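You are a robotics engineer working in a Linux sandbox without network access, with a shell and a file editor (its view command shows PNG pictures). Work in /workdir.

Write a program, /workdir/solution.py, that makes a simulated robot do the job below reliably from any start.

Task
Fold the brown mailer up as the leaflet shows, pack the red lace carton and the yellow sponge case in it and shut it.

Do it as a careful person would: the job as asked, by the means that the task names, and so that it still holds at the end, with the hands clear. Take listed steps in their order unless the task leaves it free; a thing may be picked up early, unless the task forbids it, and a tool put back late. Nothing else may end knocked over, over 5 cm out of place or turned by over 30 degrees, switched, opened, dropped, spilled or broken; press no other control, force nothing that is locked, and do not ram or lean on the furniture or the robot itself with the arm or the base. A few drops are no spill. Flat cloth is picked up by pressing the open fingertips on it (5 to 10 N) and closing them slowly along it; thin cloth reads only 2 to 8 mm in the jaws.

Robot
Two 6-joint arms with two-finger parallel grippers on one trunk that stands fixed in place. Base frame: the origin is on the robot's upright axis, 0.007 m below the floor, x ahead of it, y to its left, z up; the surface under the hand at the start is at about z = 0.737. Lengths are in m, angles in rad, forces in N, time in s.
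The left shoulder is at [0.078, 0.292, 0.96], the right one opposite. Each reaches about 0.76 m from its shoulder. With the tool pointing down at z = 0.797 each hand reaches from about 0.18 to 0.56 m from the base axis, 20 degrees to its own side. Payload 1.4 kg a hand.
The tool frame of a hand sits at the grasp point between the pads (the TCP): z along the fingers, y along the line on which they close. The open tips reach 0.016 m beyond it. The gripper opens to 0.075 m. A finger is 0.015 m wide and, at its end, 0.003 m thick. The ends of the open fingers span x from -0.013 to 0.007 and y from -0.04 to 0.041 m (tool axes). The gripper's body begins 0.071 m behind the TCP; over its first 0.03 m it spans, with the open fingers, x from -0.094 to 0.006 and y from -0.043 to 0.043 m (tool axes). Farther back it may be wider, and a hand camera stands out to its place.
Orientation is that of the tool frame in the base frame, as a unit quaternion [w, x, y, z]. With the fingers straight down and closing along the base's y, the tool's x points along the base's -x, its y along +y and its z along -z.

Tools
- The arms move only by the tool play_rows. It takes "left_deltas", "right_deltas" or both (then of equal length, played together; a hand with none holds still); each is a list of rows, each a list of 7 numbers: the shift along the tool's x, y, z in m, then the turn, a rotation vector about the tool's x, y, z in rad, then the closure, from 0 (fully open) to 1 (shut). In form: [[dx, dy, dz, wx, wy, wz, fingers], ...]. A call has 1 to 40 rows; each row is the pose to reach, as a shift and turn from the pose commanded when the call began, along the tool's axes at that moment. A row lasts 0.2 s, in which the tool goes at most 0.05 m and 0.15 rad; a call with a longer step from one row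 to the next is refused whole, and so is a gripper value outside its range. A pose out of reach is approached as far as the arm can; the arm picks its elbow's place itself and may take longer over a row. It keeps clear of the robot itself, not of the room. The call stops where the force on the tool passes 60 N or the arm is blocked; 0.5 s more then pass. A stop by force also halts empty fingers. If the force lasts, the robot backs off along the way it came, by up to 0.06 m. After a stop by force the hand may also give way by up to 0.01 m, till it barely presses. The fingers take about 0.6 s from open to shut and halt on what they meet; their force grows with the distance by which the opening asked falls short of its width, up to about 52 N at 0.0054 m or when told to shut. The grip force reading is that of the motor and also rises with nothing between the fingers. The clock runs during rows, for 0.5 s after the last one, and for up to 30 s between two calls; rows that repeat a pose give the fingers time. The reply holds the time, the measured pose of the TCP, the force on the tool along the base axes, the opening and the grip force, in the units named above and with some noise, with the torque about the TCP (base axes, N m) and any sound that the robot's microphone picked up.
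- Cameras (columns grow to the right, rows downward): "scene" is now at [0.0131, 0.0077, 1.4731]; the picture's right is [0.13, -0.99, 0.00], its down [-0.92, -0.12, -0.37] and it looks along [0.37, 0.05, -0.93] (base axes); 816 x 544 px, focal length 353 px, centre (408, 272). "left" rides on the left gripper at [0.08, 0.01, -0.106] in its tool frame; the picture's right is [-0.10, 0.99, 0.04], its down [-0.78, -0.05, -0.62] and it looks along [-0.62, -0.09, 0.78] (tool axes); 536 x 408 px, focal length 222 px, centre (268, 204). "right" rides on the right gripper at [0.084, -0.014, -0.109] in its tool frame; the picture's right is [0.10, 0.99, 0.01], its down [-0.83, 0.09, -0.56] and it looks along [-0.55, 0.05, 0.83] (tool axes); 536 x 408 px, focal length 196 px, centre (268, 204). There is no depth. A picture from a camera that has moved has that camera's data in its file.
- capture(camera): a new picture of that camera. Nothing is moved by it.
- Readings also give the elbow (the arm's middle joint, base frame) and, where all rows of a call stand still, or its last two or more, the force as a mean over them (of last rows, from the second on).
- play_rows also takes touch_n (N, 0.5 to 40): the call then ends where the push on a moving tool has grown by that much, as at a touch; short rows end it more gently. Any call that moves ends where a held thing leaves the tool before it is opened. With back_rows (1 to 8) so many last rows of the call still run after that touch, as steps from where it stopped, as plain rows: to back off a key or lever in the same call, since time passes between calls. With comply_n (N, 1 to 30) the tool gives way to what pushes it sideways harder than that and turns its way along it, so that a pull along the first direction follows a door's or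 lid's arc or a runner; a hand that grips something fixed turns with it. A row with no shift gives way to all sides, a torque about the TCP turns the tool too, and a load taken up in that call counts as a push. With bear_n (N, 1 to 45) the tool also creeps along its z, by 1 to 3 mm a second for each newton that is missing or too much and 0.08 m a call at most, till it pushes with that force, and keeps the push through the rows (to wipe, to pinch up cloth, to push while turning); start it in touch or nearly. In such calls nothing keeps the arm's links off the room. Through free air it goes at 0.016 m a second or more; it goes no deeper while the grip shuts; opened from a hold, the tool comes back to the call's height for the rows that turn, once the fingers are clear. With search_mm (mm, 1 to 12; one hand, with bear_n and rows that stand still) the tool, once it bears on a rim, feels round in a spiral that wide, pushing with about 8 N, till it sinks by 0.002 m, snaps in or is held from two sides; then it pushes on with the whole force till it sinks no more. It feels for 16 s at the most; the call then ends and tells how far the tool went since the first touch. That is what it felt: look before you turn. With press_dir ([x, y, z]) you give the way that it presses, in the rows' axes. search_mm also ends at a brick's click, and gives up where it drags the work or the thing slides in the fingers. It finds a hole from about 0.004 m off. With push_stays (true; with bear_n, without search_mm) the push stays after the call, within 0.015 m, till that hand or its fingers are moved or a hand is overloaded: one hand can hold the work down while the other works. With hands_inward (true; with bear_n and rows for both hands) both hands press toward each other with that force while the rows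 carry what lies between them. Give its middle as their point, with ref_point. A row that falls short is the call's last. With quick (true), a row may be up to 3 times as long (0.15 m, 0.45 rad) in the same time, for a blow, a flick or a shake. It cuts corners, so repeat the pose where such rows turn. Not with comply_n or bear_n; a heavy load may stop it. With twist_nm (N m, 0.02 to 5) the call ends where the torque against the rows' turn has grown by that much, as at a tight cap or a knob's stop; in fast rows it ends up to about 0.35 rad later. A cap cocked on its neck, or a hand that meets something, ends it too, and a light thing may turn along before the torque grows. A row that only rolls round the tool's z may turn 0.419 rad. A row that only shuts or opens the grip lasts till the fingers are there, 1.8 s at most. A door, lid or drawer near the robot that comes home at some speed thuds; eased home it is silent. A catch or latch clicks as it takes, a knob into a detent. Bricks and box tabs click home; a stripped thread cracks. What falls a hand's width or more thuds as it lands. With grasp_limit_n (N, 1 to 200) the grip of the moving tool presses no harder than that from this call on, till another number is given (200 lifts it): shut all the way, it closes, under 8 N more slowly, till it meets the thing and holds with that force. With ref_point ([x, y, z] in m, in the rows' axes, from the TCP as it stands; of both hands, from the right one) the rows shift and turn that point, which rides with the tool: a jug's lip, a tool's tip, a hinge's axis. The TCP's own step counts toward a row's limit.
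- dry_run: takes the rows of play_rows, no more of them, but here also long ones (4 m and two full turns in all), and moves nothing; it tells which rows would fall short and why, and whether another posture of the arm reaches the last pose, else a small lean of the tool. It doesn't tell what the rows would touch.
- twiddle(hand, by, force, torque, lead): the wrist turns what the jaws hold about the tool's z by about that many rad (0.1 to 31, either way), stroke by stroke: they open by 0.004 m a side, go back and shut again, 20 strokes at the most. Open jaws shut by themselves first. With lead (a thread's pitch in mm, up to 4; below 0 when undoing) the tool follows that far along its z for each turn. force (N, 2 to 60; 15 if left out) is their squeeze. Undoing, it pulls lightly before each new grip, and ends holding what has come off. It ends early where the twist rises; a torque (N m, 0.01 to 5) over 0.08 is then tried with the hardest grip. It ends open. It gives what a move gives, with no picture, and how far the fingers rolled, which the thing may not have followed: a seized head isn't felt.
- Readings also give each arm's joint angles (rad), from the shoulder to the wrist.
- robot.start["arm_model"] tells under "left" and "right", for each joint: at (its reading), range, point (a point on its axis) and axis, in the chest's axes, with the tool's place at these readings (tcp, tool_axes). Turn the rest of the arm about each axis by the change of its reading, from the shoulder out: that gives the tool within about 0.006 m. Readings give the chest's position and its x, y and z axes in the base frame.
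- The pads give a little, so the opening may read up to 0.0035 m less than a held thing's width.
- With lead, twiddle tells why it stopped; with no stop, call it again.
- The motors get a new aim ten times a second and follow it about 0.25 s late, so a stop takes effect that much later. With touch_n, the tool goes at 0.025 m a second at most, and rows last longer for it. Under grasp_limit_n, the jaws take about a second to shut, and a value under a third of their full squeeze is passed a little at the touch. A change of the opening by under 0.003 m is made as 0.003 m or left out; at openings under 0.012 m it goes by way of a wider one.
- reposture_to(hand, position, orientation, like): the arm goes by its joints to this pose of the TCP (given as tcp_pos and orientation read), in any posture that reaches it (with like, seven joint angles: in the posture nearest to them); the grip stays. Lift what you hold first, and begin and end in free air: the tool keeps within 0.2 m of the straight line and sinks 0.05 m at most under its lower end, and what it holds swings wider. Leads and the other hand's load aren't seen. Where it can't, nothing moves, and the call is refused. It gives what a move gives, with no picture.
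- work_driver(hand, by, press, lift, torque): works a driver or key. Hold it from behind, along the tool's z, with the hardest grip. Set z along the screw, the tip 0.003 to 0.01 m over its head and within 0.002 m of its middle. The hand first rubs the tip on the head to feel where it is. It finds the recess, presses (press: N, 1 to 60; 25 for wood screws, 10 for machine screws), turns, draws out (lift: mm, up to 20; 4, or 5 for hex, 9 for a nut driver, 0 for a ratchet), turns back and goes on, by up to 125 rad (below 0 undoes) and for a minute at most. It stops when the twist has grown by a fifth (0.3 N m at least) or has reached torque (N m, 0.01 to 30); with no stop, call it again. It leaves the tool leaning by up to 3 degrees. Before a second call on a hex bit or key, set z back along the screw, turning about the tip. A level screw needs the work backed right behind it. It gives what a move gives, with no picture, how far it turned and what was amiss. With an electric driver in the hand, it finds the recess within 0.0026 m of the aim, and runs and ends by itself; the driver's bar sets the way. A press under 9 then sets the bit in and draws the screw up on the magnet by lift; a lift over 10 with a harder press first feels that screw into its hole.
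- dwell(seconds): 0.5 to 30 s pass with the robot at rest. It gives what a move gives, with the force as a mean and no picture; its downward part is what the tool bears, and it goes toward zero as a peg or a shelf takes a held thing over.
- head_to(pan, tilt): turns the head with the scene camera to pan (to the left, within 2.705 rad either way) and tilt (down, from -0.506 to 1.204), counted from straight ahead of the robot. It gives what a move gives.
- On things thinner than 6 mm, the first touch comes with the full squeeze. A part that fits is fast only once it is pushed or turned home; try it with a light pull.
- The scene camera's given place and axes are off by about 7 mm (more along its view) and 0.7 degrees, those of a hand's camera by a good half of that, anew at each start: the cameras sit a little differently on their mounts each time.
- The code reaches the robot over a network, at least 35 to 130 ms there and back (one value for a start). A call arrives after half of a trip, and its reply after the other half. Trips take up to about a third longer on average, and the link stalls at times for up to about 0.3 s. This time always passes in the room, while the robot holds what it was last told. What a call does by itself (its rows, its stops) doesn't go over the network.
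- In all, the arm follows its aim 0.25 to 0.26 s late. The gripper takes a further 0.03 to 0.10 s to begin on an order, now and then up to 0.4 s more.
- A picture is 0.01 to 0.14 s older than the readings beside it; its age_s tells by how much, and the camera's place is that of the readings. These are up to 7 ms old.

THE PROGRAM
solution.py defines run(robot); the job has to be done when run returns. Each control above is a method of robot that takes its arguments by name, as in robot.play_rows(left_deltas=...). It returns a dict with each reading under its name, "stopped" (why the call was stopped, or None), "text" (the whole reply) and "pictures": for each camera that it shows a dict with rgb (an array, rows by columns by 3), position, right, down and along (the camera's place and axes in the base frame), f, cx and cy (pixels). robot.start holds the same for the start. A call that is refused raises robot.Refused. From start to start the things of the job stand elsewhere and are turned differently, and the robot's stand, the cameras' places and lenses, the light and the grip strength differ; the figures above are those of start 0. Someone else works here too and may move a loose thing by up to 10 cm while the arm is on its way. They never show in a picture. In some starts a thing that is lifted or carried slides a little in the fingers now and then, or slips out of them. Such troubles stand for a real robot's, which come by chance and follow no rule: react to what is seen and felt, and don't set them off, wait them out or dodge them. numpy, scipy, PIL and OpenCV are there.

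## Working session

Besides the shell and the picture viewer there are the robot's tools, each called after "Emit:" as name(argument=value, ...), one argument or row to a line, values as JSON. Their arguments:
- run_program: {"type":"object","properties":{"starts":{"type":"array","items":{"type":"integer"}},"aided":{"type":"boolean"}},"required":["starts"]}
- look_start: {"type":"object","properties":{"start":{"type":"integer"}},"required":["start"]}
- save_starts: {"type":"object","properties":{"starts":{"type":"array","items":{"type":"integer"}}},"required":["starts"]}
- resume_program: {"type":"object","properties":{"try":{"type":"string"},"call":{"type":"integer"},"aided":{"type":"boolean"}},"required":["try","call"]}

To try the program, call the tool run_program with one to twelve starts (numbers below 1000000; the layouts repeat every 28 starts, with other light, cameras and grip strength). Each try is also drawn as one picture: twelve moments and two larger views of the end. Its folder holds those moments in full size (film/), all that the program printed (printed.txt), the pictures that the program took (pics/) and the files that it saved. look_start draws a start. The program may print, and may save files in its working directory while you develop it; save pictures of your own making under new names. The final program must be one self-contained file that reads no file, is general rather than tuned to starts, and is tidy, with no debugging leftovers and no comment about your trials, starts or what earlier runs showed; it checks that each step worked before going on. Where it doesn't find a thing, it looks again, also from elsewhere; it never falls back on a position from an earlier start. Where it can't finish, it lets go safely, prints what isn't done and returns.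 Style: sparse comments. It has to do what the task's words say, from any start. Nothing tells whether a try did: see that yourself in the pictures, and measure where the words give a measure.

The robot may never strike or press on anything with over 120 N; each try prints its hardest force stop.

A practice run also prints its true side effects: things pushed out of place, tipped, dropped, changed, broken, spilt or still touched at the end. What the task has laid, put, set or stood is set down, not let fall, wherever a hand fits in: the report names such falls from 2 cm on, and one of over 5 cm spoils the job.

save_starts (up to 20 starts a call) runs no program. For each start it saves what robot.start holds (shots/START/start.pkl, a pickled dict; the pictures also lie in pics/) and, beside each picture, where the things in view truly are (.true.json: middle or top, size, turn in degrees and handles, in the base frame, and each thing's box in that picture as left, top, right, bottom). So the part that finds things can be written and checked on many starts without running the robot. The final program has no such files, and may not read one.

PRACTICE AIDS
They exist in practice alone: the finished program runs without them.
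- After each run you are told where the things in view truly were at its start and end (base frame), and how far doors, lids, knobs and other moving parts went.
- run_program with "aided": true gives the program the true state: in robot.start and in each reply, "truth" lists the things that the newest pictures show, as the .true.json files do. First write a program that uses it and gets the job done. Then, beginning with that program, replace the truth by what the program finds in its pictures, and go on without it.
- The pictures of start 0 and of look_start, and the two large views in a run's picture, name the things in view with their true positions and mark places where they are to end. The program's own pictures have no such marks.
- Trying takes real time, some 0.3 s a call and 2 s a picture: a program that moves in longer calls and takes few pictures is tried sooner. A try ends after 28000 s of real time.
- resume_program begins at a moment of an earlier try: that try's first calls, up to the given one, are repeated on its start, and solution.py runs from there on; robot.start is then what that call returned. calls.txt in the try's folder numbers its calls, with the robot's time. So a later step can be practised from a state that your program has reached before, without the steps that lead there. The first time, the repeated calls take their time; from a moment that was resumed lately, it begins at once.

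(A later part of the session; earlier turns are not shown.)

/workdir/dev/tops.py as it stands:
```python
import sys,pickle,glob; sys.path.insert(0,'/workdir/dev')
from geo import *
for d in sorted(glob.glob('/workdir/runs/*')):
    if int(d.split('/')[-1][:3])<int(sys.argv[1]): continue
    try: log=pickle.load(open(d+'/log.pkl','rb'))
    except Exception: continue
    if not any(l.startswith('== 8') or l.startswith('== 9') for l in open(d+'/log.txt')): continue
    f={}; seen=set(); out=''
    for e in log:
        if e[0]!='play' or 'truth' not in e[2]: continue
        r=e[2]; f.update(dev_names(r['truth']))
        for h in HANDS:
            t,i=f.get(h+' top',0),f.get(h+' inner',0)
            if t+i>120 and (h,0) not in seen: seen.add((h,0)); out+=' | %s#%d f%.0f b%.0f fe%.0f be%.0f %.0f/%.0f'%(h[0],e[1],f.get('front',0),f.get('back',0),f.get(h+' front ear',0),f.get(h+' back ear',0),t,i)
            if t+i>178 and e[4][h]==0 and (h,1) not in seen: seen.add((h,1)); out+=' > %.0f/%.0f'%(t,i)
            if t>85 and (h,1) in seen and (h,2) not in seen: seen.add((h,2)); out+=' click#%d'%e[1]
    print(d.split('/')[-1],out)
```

Emit:
run_program(
  starts=[1,2,3,7,10],
  aided=true,
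)

```text
start 1: the program ran to its end; ended at 586 s after 290 calls; force stops 0; side effects: none; picture: runs/076_start1/film.png
truly, at the start (base frame, m): brown mailer middle [0.351, -0.013, 0.734], turned -95.0 degrees; red lace carton middle [0.405, 0.379, 0.741], turned 86.0 degrees; brown mailer inside top [0.355, -0.013, 0.735], turned -95.0 degrees; yellow sponge case middle [0.34, -0.344, 0.741], turned -156.0 degrees; brown mailer left wall top middle [0.366, 0.161, 0.734], turned to 0.0 degrees (shut 90.0, open 0.0); brown mailer left outer wall middle [0.363, 0.126, 0.734], turned to 0.0 degrees (shut 90.0, open 0.0); brown mailer left inner wall middle [0.369, 0.195, 0.734], turned to 0.0 degrees (shut 90.0, open 0.0); brown mailer left front ear middle [0.266, 0.129, 0.734], turned to -0.0 degrees (shut 90.0, open 0.0); brown mailer left back ear middle [0.459, 0.113, 0.734], turned to 0.0 degrees (shut 90.0, open 0.0); brown mailer right front ear middle [0.243, -0.139, 0.734], turned to -0.0 degrees (shut 90.0, open 0.0); brown mailer front wall middle [0.254, -0.005, 0.734], turned to 0.0 degrees (shut 90.0, open 0.0); brown mailer back wall middle [0.449, -0.021, 0.734], turned to -0.0 degrees (shut 90.0, open 0.0); brown mailer left lid wing middle [0.557, 0.091, 0.734], turned to 0.0 degrees (shut 90.0, open 0.0); brown mailer right outer wall middle [0.339, -0.153, 0.734], turned to 0.0 degrees (shut 90.0, open 0.0); brown mailer right wall top middle [0.336, -0.187, 0.734], turned to 0.0 degrees (shut 90.0, open 0.0); brown mailer right inner wall middle [0.333, -0.221, 0.734], turned to 0.0 degrees (shut 90.0, open 0.0)
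truly, at the end (base frame, m): red lace carton middle [0.41, 0.036, 0.744], turned -3.0 degrees; brown mailer right wall top middle [0.394, -0.11, 0.797], turned to 90.6 degrees (shut 90.0, open 0.0); brown mailer left wall top middle [0.404, 0.101, 0.797], turned to 90.7 degrees (shut 90.0, open 0.0); brown mailer right outer wall middle [0.394, -0.113, 0.766], turned to 89.6 degrees (shut 90.0, open 0.0); brown mailer right inner wall middle [0.394, -0.106, 0.766], turned to 88.8 degrees (shut 90.0, open 0.0); brown mailer right lid wing middle [0.394, -0.102, 0.771], turned to 89.1 degrees (shut 90.0, open 0.0); brown mailer left outer wall middle [0.404, 0.104, 0.766], turned to 89.6 degrees (shut 90.0, open 0.0); brown mailer left inner wall middle [0.404, 0.097, 0.766], turned to 88.7 degrees (shut 90.0, open 0.0); brown mailer lid middle [0.399, -0.005, 0.794], turned to 90.9 degrees (shut 90.0, open 0.0); lace stud middle [0.691, 0.362, 0.749], turned -93.0 degrees; lace stud middle [0.693, 0.404, 0.749], turned -93.0 degrees; brown mailer front wall middle [0.332, -0.001, 0.765], turned to 89.2 degrees (shut 90.0, open 0.0); lace stud middle [0.688, 0.32, 0.749], turned -93.0 degrees; lace stud middle [0.696, 0.446, 0.749], turned -93.0 degrees; red t-shirt middle [0.704, -0.391, 0.764], its own corners (two of the hem, then the upper outer ends) [[0.625, -0.391, 0.734], [0.697, -0.386, 0.734], [0.747, -0.492, 0.733], [0.654, -0.311, 0.733]], the middle of its top edge [0.786, -0.418, 0.737], 20% lying open; lace stud middle [0.686, 0.278, 0.749], turned -93.0 degrees
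truly, parts that move: brown mailer left wall top turns from 90 (shut) to 0 (open) degrees: 0 at the start, 0 to 92.3 on the way, 90.7 at the end; brown mailer left outer wall turns from 90 (shut) to 0 (open) degrees: 0 at the start, 0 to 90.4 on the way, 89.6 at the end; brown mailer left inner wall turns from 90 (shut) to 0 (open) degrees: 0 at the start, 0 to 117.6 on the way, 88.7 at the end; brown mailer left front ear turns from 90 (shut) to 0 (open) degrees: -0 at the start, -40.5 to 147.8 on the way, 89.6 at the end; brown mailer left back ear turns from 90 (shut) to 0 (open) degrees: 0 at the start, 0 to 148.9 on the way, 89.6 at the end; brown mailer right front ear turns from 90 (shut) to 0 (open) degrees: -0 at the start, -40.5 to 148.9 on the way, 89.6 at the end; brown mailer front wall turns from 90 (shut) to 0 (open) degrees: 0 at the start, 0 to 149.9 on the way, 89.2 at the end; brown mailer back wall turns from 90 (shut) to 0 (open) degrees: -0 at the start, -0.1 to 91.2 on the way, 91.1 at the end

start 2: the program ran to its end; ended at 627 s after 304 calls; force stops 0; side effects: none; picture: runs/076_start2/film.png
truly, at the start (base frame, m): brown mailer middle [0.402, -0.077, 0.732], turned -97.0 degrees; red lace carton middle [0.331, 0.293, 0.74], turned 80.0 degrees; brown mailer inside top [0.406, -0.078, 0.734], turned -97.0 degrees; yellow sponge case middle [0.4, -0.414, 0.74], turned -112.0 degrees; brown mailer left front ear middle [0.323, 0.068, 0.732], turned to -0.0 degrees (shut 90.0, open 0.0); brown mailer left outer wall middle [0.42, 0.061, 0.732], turned to 0.0 degrees (shut 90.0, open 0.0); brown mailer left wall top middle [0.424, 0.096, 0.732], turned to 0.0 degrees (shut 90.0, open 0.0); brown mailer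 left inner wall middle [0.428, 0.13, 0.732], turned to 0.0 degrees (shut 90.0, open 0.0); brown mailer front wall middle [0.305, -0.065, 0.732], turned to 0.0 degrees (shut 90.0, open 0.0); brown mailer right front ear middle [0.289, -0.199, 0.732], turned to -0.0 degrees (shut 90.0, open 0.0); brown mailer right wall top middle [0.38, -0.251, 0.732], turned to 0.0 degrees (shut 90.0, open 0.0); brown mailer right outer wall middle [0.384, -0.216, 0.732], turned to 0.0 degrees (shut 90.0, open 0.0); brown mailer right inner wall middle [0.376, -0.285, 0.732], turned to 0.0 degrees (shut 90.0, open 0.0); brown mailer left back ear middle [0.515, 0.044, 0.732], turned to 0.0 degrees (shut 90.0, open 0.0); brown mailer right back ear middle [0.481, -0.223, 0.732], turned to 0.0 degrees (shut 90.0, open 0.0); brown mailer back wall middle [0.499, -0.09, 0.732], turned to -0.0 degrees (shut 90.0, open 0.0)
truly, at the end (base frame, m): red lace carton middle [0.431, 0.004, 0.743], turned -4.0 degrees; brown mailer right wall top middle [0.413, -0.144, 0.795], turned to 91.5 degrees (shut 90.0, open 0.0); brown mailer right outer wall middle [0.413, -0.147, 0.764], turned to 89.6 degrees (shut 90.0, open 0.0); brown mailer right inner wall middle [0.413, -0.14, 0.764], turned to 87.8 degrees (shut 90.0, open 0.0); brown mailer right lid wing middle [0.413, -0.136, 0.769], turned to 89.1 degrees (shut 90.0, open 0.0); brown mailer left wall top middle [0.427, 0.066, 0.795], turned to 89.8 degrees (shut 90.0, open 0.0); brown mailer left outer wall middle [0.427, 0.069, 0.764], turned to 89.6 degrees (shut 90.0, open 0.0); lace stud middle [0.654, 0.399, 0.747], turned -90.0 degrees; lace stud middle [0.654, 0.357, 0.747], turned -90.0 degrees; brown mailer left inner wall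 middle [0.427, 0.062, 0.764], turned to 89.5 degrees (shut 90.0, open 0.0); lace stud middle [0.653, 0.315, 0.747], turned -90.0 degrees; brown mailer lid middle [0.42, -0.039, 0.793], turned to 91.0 degrees (shut 90.0, open 0.0); brown mailer front wall middle [0.353, -0.035, 0.763], turned to 89.3 degrees (shut 90.0, open 0.0); orange elastic lace middle [0.685, 0.399, 0.747]; orange elastic lace middle [0.685, 0.357, 0.747]; lace holder middle [0.684, 0.315, 0.738], turned -90.0 degrees
truly, parts that move: brown mailer left front ear turns from 90 (shut) to 0 (open) degrees: -0 at the start, -44.1 to 149.6 on the way, 89.6 at the end; brown mailer left outer wall turns from 90 (shut) to 0 (open) degrees: 0 at the start, 0 to 90.4 on the way, 89.6 at the end; brown mailer left wall top turns from 90 (shut) to 0 (open) degrees: 0 at the start, 0 to 97.7 on the way, 89.8 at the end; brown mailer left inner wall turns from 90 (shut) to 0 (open) degrees: 0 at the start, 0 to 111.6 on the way, 89.5 at the end; brown mailer front wall turns from 90 (shut) to 0 (open) degrees: 0 at the start, 0 to 150.8 on the way, 89.3 at the end; brown mailer right front ear turns from 90 (shut) to 0 (open) degrees: -0 at the start, -44.1 to 146.8 on the way, 89.6 at the end; brown mailer right wall top turns from 90 (shut) to 0 (open) degrees: 0 at the start, 0 to 99.4 on the way, 91.5 at the end; brown mailer right outer wall turns from 90 (shut) to 0 (open) degrees: 0 at the start, 0 to 90.3 on the way, 89.6 at the end

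start 3: the program ran to its end; ended at 649 s after 321 calls; force stops 0; side effects: none; picture: runs/076_start3/film.png
truly, at the start (base frame, m): brown mailer middle [0.34, -0.049, 0.731], turned -82.0 degrees; red lace carton middle [0.35, 0.299, 0.739], turned -67.0 degrees; brown mailer inside top [0.344, -0.049, 0.733], turned -82.0 degrees; yellow sponge case middle [0.362, -0.417, 0.739], turned -63.0 degrees; brown mailer right front ear middle [0.264, -0.197, 0.731], turned to -0.0 degrees (shut 90.0, open 0.0); brown mailer left front ear middle [0.224, 0.07, 0.731], turned to -0.0 degrees (shut 90.0, open 0.0); brown mailer left outer wall middle [0.319, 0.089, 0.731], turned to 0.0 degrees (shut 90.0, open 0.0); brown mailer right outer wall middle [0.36, -0.188, 0.731], turned to 0.0 degrees (shut 90.0, open 0.0); brown mailer left wall top middle [0.314, 0.124, 0.731], turned to 0.0 degrees (shut 90.0, open 0.0); brown mailer right wall top middle [0.365, -0.222, 0.731], turned to 0.0 degrees (shut 90.0, open 0.0); brown mailer front wall middle [0.243, -0.064, 0.731], turned to 0.0 degrees (shut 90.0, open 0.0); brown mailer right inner wall middle [0.37, -0.256, 0.731], turned to 0.0 degrees (shut 90.0, open 0.0); brown mailer left inner wall middle [0.309, 0.158, 0.731], turned to 0.0 degrees (shut 90.0, open 0.0); brown mailer left back ear middle [0.416, 0.098, 0.731], turned to 0.0 degrees (shut 90.0, open 0.0); brown mailer right back ear middle [0.455, -0.168, 0.731], turned to 0.0 degrees (shut 90.0, open 0.0); brown mailer back wall middle [0.437, -0.035, 0.731], turned to -0.0 degrees (shut 90.0, open 0.0)
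truly, at the end (base frame, m): brown mailer middle [0.397, -0.028, 0.731], turned -87.0 degrees; brown mailer right wall top middle [0.403, -0.133, 0.794], turned to 91.3 degrees (shut 90.0, open 0.0); brown mailer right outer wall middle [0.404, -0.137, 0.763], turned to 89.6 degrees (shut 90.0, open 0.0); brown mailer right inner wall middle [0.403, -0.13, 0.763], turned to 88.1 degrees (shut 90.0, open 0.0); brown mailer right lid wing middle [0.403, -0.125, 0.768], turned to 90.2 degrees (shut 90.0, open 0.0); brown mailer left wall top middle [0.391, 0.077, 0.794], turned to 89.6 degrees (shut 90.0, open 0.0); brown mailer left outer wall middle [0.391, 0.08, 0.763], turned to 89.6 degrees (shut 90.0, open 0.0); brown mailer left inner wall middle [0.391, 0.073, 0.763], turned to 89.7 degrees (shut 90.0, open 0.0); brown mailer left lid wing middle [0.391, 0.069, 0.768], turned to 89.3 degrees (shut 90.0, open 0.0); brown mailer front wall middle [0.33, -0.032, 0.763], turned to 89.3 degrees (shut 90.0, open 0.0); brown mailer tuck flap middle [0.333, -0.032, 0.762], turned to 88.6 degrees (shut 90.0, open 0.0); brown mailer lid middle [0.398, -0.028, 0.792], turned to 91.0 degrees (shut 90.0, open 0.0); red t-shirt middle [0.697, -0.469, 0.762], its own corners (two of the hem, then the upper outer ends) [[0.618, -0.472, 0.731], [0.69, -0.465, 0.731], [0.744, -0.569, 0.731], [0.645, -0.391, 0.731]], the middle of its top edge [0.78, -0.494, 0.735], 20% lying open; brown mailer back wall middle [0.463, -0.024, 0.763], turned to 91.1 degrees (shut 90.0, open 0.0)
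truly, parts that move: brown mailer right front ear turns from 90 (shut) to 0 (open) degrees: -0 at the start, -27.9 to 147.6 on the way, 89.6 at the end; brown mailer left front ear turns from 90 (shut) to 0 (open) degrees: -0 at the start, -27.9 to 148.8 on the way, 89.6 at the end; brown mailer left outer wall turns from 90 (shut) to 0 (open) degrees: 0 at the start, -0.2 to 90.4 on the way, 89.6 at the end; brown mailer right outer wall turns from 90 (shut) to 0 (open) degrees: 0 at the start, -0.2 to 90.4 on the way, 89.6 at the end; brown mailer left wall top turns from 90 (shut) to 0 (open) degrees: 0 at the start, 0 to 91.6 on the way, 89.6 at the end; brown mailer right wall top turns from 90 (shut) to 0 (open) degrees: 0 at the start, 0 to 99 on the way, 91.3 at the end; brown mailer front wall turns from 90 (shut) to 0 (open) degrees: 0 at the start, 0 to 146.9 on the way, 89.3 at the end; brown mailer right inner wall turns from 90 (shut) to 0 (open) degrees: 0 at the start, 0 to 112.6 on the way, 88.1 at the end

start 7: the program ran to its end; ended at 299 s after 149 calls; force stops 0; side effects: none; picture: runs/076_start7/film.png
truly, at the start (base frame, m): brown mailer middle [0.429, -0.084, 0.738], turned -71.0 degrees; red lace carton middle [0.473, 0.277, 0.745], turned 106.0 degrees; brown mailer inside top [0.432, -0.083, 0.739], turned -71.0 degrees; yellow sponge case middle [0.464, -0.451, 0.745], turned 84.0 degrees; brown mailer left inner wall middle [0.362, 0.114, 0.738], turned to 0.0 degrees (shut 90.0, open 0.0); brown mailer left wall top middle [0.373, 0.081, 0.738], turned to 0.0 degrees (shut 90.0, open 0.0); brown mailer left outer wall middle [0.384, 0.048, 0.738], turned to 0.0 degrees (shut 90.0, open 0.0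); brown mailer left front ear middle [0.294, 0.013, 0.738], turned to -0.0 degrees (shut 90.0, open 0.0); brown mailer right front ear middle [0.38, -0.243, 0.738], turned to -0.0 degrees (shut 90.0, open 0.0); brown mailer front wall middle [0.336, -0.116, 0.738], turned to 0.0 degrees (shut 90.0, open 0.0); brown mailer left back ear middle [0.477, 0.074, 0.738], turned to 0.0 degrees (shut 90.0, open 0.0); brown mailer right outer wall middle [0.473, -0.217, 0.738], turned to 0.0 degrees (shut 90.0, open 0.0); brown mailer right wall top middle [0.484, -0.25, 0.738], turned to 0.0 degrees (shut 90.0, open 0.0); brown mailer right inner wall middle [0.495, -0.283, 0.738], turned to 0.0 degrees (shut 90.0, open 0.0); brown mailer back wall middle [0.522, -0.053, 0.738], turned to -0.0 degrees (shut 90.0, open 0.0); brown mailer right back ear middle [0.563, -0.182, 0.738], turned to 0.0 degrees (shut 90.0, open 0.0)
truly, at the end (base frame, m): brown mailer middle [0.413, -0.042, 0.738], turned -82.0 degrees; red lace carton middle [0.473, 0.277, 0.745], turned 106.0 degrees; brown mailer inside top [0.417, -0.041, 0.739], turned -82.0 degrees; yellow sponge case middle [0.464, -0.451, 0.745], turned 84.0 degrees; brown mailer left front ear middle [0.299, 0.078, 0.741], turned to 0.9 degrees (shut 90.0, open 0.0); brown mailer right front ear middle [0.336, -0.189, 0.741], turned to 0.8 degrees (shut 90.0, open 0.0); brown mailer left inner wall middle [0.385, 0.165, 0.738], turned to -0.0 degrees (shut 90.0, open 0.0); brown mailer right inner wall middle [0.442, -0.249, 0.738], turned to 0.0 degrees (shut 90.0, open 0.0); brown mailer right wall top middle [0.437, -0.215, 0.738], turned to 0.0 degrees (shut 90.0, open 0.0); brown mailer left wall top middle [0.389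, 0.131, 0.738], turned to -0.0 degrees (shut 90.0, open 0.0); brown mailer right outer wall middle [0.432, -0.181, 0.738], turned to 0.0 degrees (shut 90.0, open 0.0); brown mailer left outer wall middle [0.394, 0.097, 0.738], turned to 0.3 degrees (shut 90.0, open 0.0); brown mailer front wall middle [0.317, -0.055, 0.74], turned to 4.9 degrees (shut 90.0, open 0.0); brown mailer right back ear middle [0.497, -0.138, 0.78], turned to 87.1 degrees (shut 90.0, open 0.0); brown mailer left back ear middle [0.468, 0.073, 0.78], turned to 87.8 degrees (shut 90.0, open 0.0); brown mailer right lid wing middle [0.593, -0.139, 0.823], turned to 0.5 degrees (shut 90.0, open 0.0)
truly, parts that move: brown mailer left inner wall turns from 90 (shut) to 0 (open) degrees: 0 at the start, 0 to 0 on the way, -0 at the end; brown mailer left wall top turns from 90 (shut) to 0 (open) degrees: 0 at the start, 0 to 0 on the way, -0 at the end; brown mailer left outer wall turns from 90 (shut) to 0 (open) degrees: 0 at the start, 0 to 0.5 on the way, 0.3 at the end; brown mailer left front ear turns from 90 (shut) to 0 (open) degrees: -0 at the start, -0 to 0.9 on the way, 0.9 at the end; brown mailer right front ear turns from 90 (shut) to 0 (open) degrees: -0 at the start, -0 to 0.9 on the way, 0.8 at the end; brown mailer front wall turns from 90 (shut) to 0 (open) degrees: 0 at the start, 0 to 4.9 on the way, 4.9 at the end; brown mailer left back ear turns from 90 (shut) to 0 (open) degrees: 0 at the start, 0 to 151.7 on the way, 87.8 at the end; brown mailer right outer wall turns from 90 (shut) to 0 (open) degrees: 0 at the start, 0 to 0.8 on the way, 0 at the end

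start 10: the program ran to its end; ended at 646 s after 297 calls; force stops 0; side effects: none; picture: runs/076_start10/film.png
truly, at the start (base frame, m): brown mailer middle [0.38, -0.124, 0.722], turned -82.0 degrees; red lace carton middle [0.434, 0.281, 0.729], turned 109.0 degrees; brown mailer inside top [0.384, -0.123, 0.723], turned -82.0 degrees; yellow sponge case middle [0.319, -0.49, 0.729], turned -118.0 degrees; brown mailer right inner wall middle [0.408, -0.331, 0.722], turned to 0.0 degrees (shut 90.0, open 0.0); brown mailer right wall top middle [0.404, -0.297, 0.722], turned to 0.0 degrees (shut 90.0, open 0.0); brown mailer right front ear middle [0.302, -0.271, 0.722], turned to -0.0 degrees (shut 90.0, open 0.0); brown mailer right outer wall middle [0.399, -0.263, 0.722], turned to 0.0 degrees (shut 90.0, open 0.0); brown mailer right back ear middle [0.494, -0.245, 0.722], turned to 0.0 degrees (shut 90.0, open 0.0); brown mailer left front ear middle [0.266, -0.003, 0.722], turned to -0.0 degrees (shut 90.0, open 0.0); brown mailer left wall top middle [0.357, 0.049, 0.722], turned to 0.0 degrees (shut 90.0, open 0.0); brown mailer left inner wall middle [0.352, 0.083, 0.722], turned to 0.0 degrees (shut 90.0, open 0.0); brown mailer left outer wall middle [0.361, 0.015, 0.722], turned to 0.0 degrees (shut 90.0, open 0.0); brown mailer front wall middle [0.283, -0.137, 0.722], turned to 0.0 degrees (shut 90.0, open 0.0); brown mailer back wall middle [0.477, -0.111, 0.722], turned to -0.0 degrees (shut 90.0, open 0.0); brown mailer left back ear middle [0.458, 0.023, 0.722], turned to 0.0 degrees (shut 90.0, open 0.0)
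truly, at the end (base frame, m): brown mailer middle [0.404, -0.056, 0.722], turned -98.0 degrees; red lace carton middle [0.419, -0.018, 0.732], turned 172.0 degrees; brown mailer inside top [0.408, -0.057, 0.723], turned -98.0 degrees; yellow sponge case middle [0.414, -0.096, 0.732], turned 171.0 degrees; brown mailer right lid wing middle [0.437, -0.16, 0.853], turned to 85.4 degrees (shut 90.0, open 0.0); brown mailer right wall top middle [0.39, -0.16, 0.785], turned to 89.8 degrees (shut 90.0, open 0.0); brown mailer left wall top middle [0.418, 0.048, 0.785], turned to 90.0 degrees (shut 90.0, open 0.0); brown mailer right outer wall middle [0.39, -0.164, 0.754], turned to 89.6 degrees (shut 90.0, open 0.0); brown mailer left lid wing middle [0.463, 0.034, 0.853], turned to 89.5 degrees (shut 90.0, open 0.0); brown mailer left outer wall middle [0.419, 0.051, 0.754], turned to 89.6 degrees (shut 90.0, open 0.0); brown mailer right inner wall middle [0.391, -0.157, 0.754], turned to 89.6 degrees (shut 90.0, open 0.0); brown mailer left inner wall middle [0.418, 0.044, 0.754], turned to 89.4 degrees (shut 90.0, open 0.0); brown mailer lid middle [0.474, -0.066, 0.85], turned to -5.1 degrees (shut 90.0, open 0.0); brown mailer front wall middle [0.338, -0.047, 0.753], turned to 90.0 degrees (shut 90.0, open 0.0); brown mailer tuck flap middle [0.456, -0.063, 0.931], turned to 56.6 degrees (shut 90.0, open 0.0); brown mailer back wall middle [0.47, -0.065, 0.754], turned to 91.1 degrees (shut 90.0, open 0.0)
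truly, parts that move: brown mailer right inner wall turns from 90 (shut) to 0 (open) degrees: 0 at the start, 0 to 110.8 on the way, 89.6 at the end; brown mailer right wall top turns from 90 (shut) to 0 (open) degrees: 0 at the start, 0 to 99.1 on the way, 89.8 at the end; brown mailer right front ear turns from 90 (shut) to 0 (open) degrees: -0 at the start, -30 to 150.1 on the way, 89.6 at the end; brown mailer right outer wall turns from 90 (shut) to 0 (open) degrees: 0 at the start, -0.4 to 90.4 on the way, 89.6 at the end; brown mailer right back ear turns from 90 (shut) to 0 (open) degrees: 0 at the start, 0 to 146.6 on the way, 89.6 at the end; brown mailer left front ear turns from 90 (shut) to 0 (open) degrees: -0 at the start, -30 to 146.7 on the way, 89.6 at the end; brown mailer left wall top turns from 90 (shut) to 0 (open) degrees: 0 at the start, 0 to 98.9 on the way, 90 at the end; brown mailer left inner wall turns from 90 (shut) to 0 (open) degrees: 0 at the start, 0 to 110.8 on the way, 89.4 at the end
```

```bash
cd /workdir && dev/sum - 2; python3 dev/tops.py 76
```

```text
##### 076_start1 DONE goal [377. 15. 734.4 -90. ] goal [385. 0. 734.6 -90. ]  MOVED 0.9478265643119812 [12 0 0 -3]
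##### 076_start2 DONE goal [361. -45. 731.8 -90. ] goal [385. -45. 731.8 -90. ]  MOVED 0.9434666037559509 [-12 -8 0 0]
front=89 back=91 lid=91 tuck=89 Louter=90 Ltop=90 Linner=90 Rwing=89 Router=90 Rtop=92 Rinner=88
  seen 48 right 278 of 436 [416.1 -42.3 733.  -95.2] front=92 back=93 lid=81 tuck=95 Lfe=83 Lbe=82 Lwing=83 Louter=88 Ltop=83 Linner=91 Rfe=90 Rbe=83 Rwing=87 Router=89 Rtop=86 Rinner=90
RETRY the lid does not stay shut
##### 076_start3 DONE goal [385. -30. 730.3 -90. ]  MOVED 0.9634523391723633 [ 4 -12 0 6] goal [385. -30. 730.4 -90. ]
  TRUE [0.397, -0.028, 0.731] -87.0 tilt 0 front=89 back=91 lid=91 tuck=89 Lwing=89 Louter=90 Ltop=90 Linner=90 Rwing=90 Router=90 Rtop=91 Rinner=88
  seen 48 right 323 of 417 [402.9 -29.2 730.5 -88.6] front=93 back=93 lid=82 tuck=95 Lfe=83 Lbe=82 Lwing=85 Louter=88 Ltop=83 Linner=91 Rfe=84 Rbe=84 Rwing=89 Router=90 Rtop=86 Rinner=90
RETRY the lid does not stay shut
  TRUE [0.397, -0.028, 0.731] -87.0 tilt 0 front=89 back=91 lid=91 tuck=89 Lwing=89 Louter=90 Ltop=90 Linner=90 Rwing=90 Router=90 Rtop=91 Rinner=88
  seen 52 right 319 of 458 [401.9 -29.6 730.3 -88.5] front=94 back=94 lid=82 tuck=95 Lfe=82 Lbe=81 Lwing=85 Louter=88 Ltop=79 Linner=92 Rfe=84 Rbe=85 Rwing=89 Router=91 Rtop=85 Rinner=90
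RETRY the lid does not stay shut
##### 076_start7 ['== 5 raise the back wall after call 68'] goal [409. -45. 731.6 -90. ]  MOVED 0.9409555792808533 [ 0 -12 0 3]  MOVED 0.22673648595809937 [-120 0 0 30]  MOVED 0.2566027343273163 [-88 -36 0 21]
  MOVED 0.22673648595809937 [-120    0    0   30]
  seen 27 scene 18 of 348 [300.  -41.7 731.2 -49.9] front=9 back=57 lid=-1 tuck=-2 Lfe=1 Lbe=88 Rfe=-2 Rbe=88 Router=-1
RETRY the mailer is not seen where it should be
  MOVED 0.2566027343273163 [-88 -36   0  21]
  seen 28 scene 10 of 353 [220.1 -74.9 731.1 -31.7] front=10 back=5 lid=-1 tuck=-2 Lfe=1 Lbe=88 Rfe=-2 Rbe=88 Router=-1
RETRY the mailer is not seen where it should be
#114 t248 | R [148,-124,138] e[0,-1,-1] F[1,-1,-2] w0 
#115 t249 | L [-172,244,129] e[-51,67,19] F[1,0,1] w0 | R [202,-125,139] e[97,63,29] F[-3,-3,-1] w0  left hand out of reach, approached as far as the arm can: row 5 (row 5: the arm would meet the robot's body; short by 0.02 m and 0.0 rad)
RETRY back off a move fell short: out of reach
#118 t253 | R [198,-127,166] e[3,2,-2] F[4,3,0] w0 
#119 t255 | L [-198,237,155] e[-77,59,45] F[3,0,0] w0 | R [146,-159,136] e[42,30,26] F[6,4,4] w0  right hand out of reach, approached as far as the arm can: row 4 (row 4: the arm would meet the robot's body; short by 0.007 m and 0.0 rad)
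RETRY back off a move fell short: out of reach
#122 t259 | R [140,-162,162] e[0,1,-3] F[1,-1,-2] w0 
#123 t261 | L [-123,178,109] e[-1,0,-1] F[0,1,1] w0 | R [159,-173,135] e[55,15,25] F[10,4,7] w0  right hand out of reach, approached as far as the arm can: row 9 (row 9: the arm would meet the robot's body; short by 0.006 m and 0.0 rad)
RETRY back off a move fell short: out of reach
  TRUE [0.413, -0.042, 0.738] -82.0 tilt 0 front=5 back=41 Lfe=1 Lbe=88 Rfe=1 Rbe=87
  seen 29 scene 11 of 358 [222.7 -67.2 731.1 -31.9] front=10 back=13 tuck=-2 Lfe=1 Lbe=88 Rfe=-3 Rbe=88 Router=-1
RETRY the mailer is not seen where it should be
#127 t266 | R [153,-186,161] e[-2,-2,-2] F[1,0,-2] w0 
#128 t268 | L [-161,173,123] e[-39,-5,13] F[-2,-1,0] w0 | R [163,-190,137] e[58,-3,27] F[7,2,4] w0  right hand out of reach, approached as far as the arm can: row 7 (row 7: the arm would meet the robot's body; short by 0.017 m and 0.0 rad)
RETRY back off a move fell short: out of reach
#131 t272 | R [154,-195,163] e[-3,0,-3] F[0,0,-2] w0 
#132 t274 | L [-158,173,126] e[-36,-4,16] F[-2,-1,-1] w0 | R [162,-193,138] e[57,-5,28] F[5,2,4] w0  right hand out of reach, approached as far as the arm can: row 7 (row 7: the arm would meet the robot's body; short by 0.017 m and 0.0 rad)
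RETRY back off a move fell short: out of reach
#135 t279 | R [155,-197,164] e[-1,0,-3] F[-1,0,-2] w0 
#136 t280 | L [-161,177,130] e[-39,0,20] F[-5,0,-2] w0 | R [162,-190,136] e[57,-3,26] F[6,3,3] w0  right hand out of reach, approached as far as the arm can: row 6 (row 6: the arm would meet the robot's body; short by 0.014 m and 0.0 rad)
RETRY back off a move fell short: out of reach
  TRUE [0.413, -0.042, 0.738] -82.0 tilt 0 front=5 Lfe=1 Lbe=88 Rfe=1 Rbe=87
  seen 30 scene 15 of 353 [224.2 -61.4 731.2 -32.7] front=10 back=8 tuck=-2 Lfe=1 Lbe=88 Rfe=-3 Rbe=88 Router=-1
RETRY the mailer is not seen where it should be
#140 t285 | R [158,-199,164] e[-2,-1,-1] F[-1,0,-2] w0 
#141 t287 | L [-159,173,131] e[-34,-2,21] F[-4,0,-2] w0 | R [167,-195,138] e[59,-9,28] F[9,3,7] w0  right hand out of reach, approached as far as the arm can: row 6 (row 6: the arm would meet the robot's body; short by 0.017 m and 0.0 rad)
RETRY back off a move fell short: out of reach
#144 t291 | R [158,-200,166] e[-3,-1,-1] F[0,-1,-1] w0 
#145 t293 | L [-160,168,126] e[-36,-8,16] F[-3,0,0] w0 | R [165,-194,141] e[58,-8,31] F[5,3,4] w0  right hand out of reach, approached as far as the arm can: row 6 (row 6: the arm would meet the robot's body; short by 0.018 m and 0.0 rad)
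RETRY back off a move fell short: out of reach
#148 t297 | R [158,-200,169] e[-1,-2,-2] F[0,1,-2] w0 
#149 t299 | L [-162,173,127] e[-38,-3,17] F[0,-1,1] w0 | R [165,-194,142] e[57,-7,32] F[5,3,5] w0  right hand out of reach, approached as far as the arm can: row 6 (row 6: the arm would meet the robot's body; short by 0.014 m and 0.0 rad)
RETRY back off a move fell short: out of reach
##### 076_start10 ['== 14 fold the tuck after call 245'] goal [385. -45. 724.7 -90. ]  MOVED 0.23691286146640778 [80 60 0 -9]  MOVED 0.9344455003738403 [-84 -60 0 9] goal [385. -45. 724.4 -90. ]  MOVED 0.9392787218093872 [16 4 0 -6]
  MOVED 0.23691286146640778 [80 60  0 -9]
  seen 23 scene 5 of 352 [461.5   9.4 724.4 -99.3] front=28 back=42 Lbe=88 Louter=-1 Ltop=1 Rbe=86
RETRY the mailer is not seen where it should be
  TRUE [0.402, -0.048, 0.722] -97.0 tilt 0 front=90 back=91 lid=-3 tuck=52 Lwing=90 Louter=90 Ltop=90 Linner=89 Rwing=86 Router=90 Rtop=90 Rinner=90
  seen 43 scene 246 of 303 [407.  -42.8 724.3 -96.5] front=90 back=92 tuck=31 Lfe=90 Lbe=90 Lwing=88 Louter=90 Ltop=86 Linner=90 Rfe=90 Rbe=90 Rwing=87 Router=89 Rtop=86 Rinner=90
RETRY the tuck took no set
#266 t571 | L [-60,60,223] e[0,2,4] F[-4,-6,0] w37 BOX[0.4,-0.048,0.722] -97.0 0 tuck=60
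#267 t572 | L [-60,57,220] e[0,0,1] F[-2,-3,-1] w0 BOX[0.399,-0.048,0.722] -97.0 0 tuck=52
RETRY the left hand missed the card
#276 t596 | L [-72,60,217] e[-12,2,-2] F[-7,-3,3] w36 | r [70,-66,48] e[2,1,-1] F[3,0,2] w3 BOX[0.402,-0.052,0.722] -98.0 0 back=88 lid=-9 tuck=88
#277 t598 | L [-71,60,216] e[-11,3,-3] F[-5,-2,1] w0 BOX[0.402,-0.052,0.722] -99.0 0 back=87 lid=-13 tuck=80
RETRY the left hand missed the card
  TRUE [0.404, -0.056, 0.722] -98.0 tilt 0 front=90 back=91 lid=-5 tuck=57 Lwing=90 Louter=90 Ltop=90 Linner=89 Rwing=85 Router=90 Rtop=90 Rinner=90
  seen 47 scene 243 of 304 [409.5 -50.7 724.3 -97.2] front=91 back=91 tuck=32 Lfe=90 Lbe=90 Lwing=88 Louter=90 Ltop=83 Linner=90 Rfe=90 Rbe=90 Rwing=86 Router=89 Rtop=83 Rinner=90
RETRY the tuck took no set
076_start1  | l#128 f88 b87 fe93 be90 67/80 > 68/112 click#149 | r#160 f88 b88 fe90 be90 98/46 > 70/110 click#171
076_start10  | l#144 f86 b86 fe90 be90 99/46 > 69/111 click#153 | r#164 f88 b86 fe90 be90 99/48 > 69/111 click#173
076_start2  | l#133 f88 b86 fe90 be90 98/48 > 68/112 click#146 | r#157 f88 b86 fe90 be90 99/45 > 69/111 click#171
076_start3  | l#134 f88 b85 fe93 be90 86/59 > 69/111 click#151 | r#162 f88 b86 fe90 be90 99/48 > 67/113 click#174
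```

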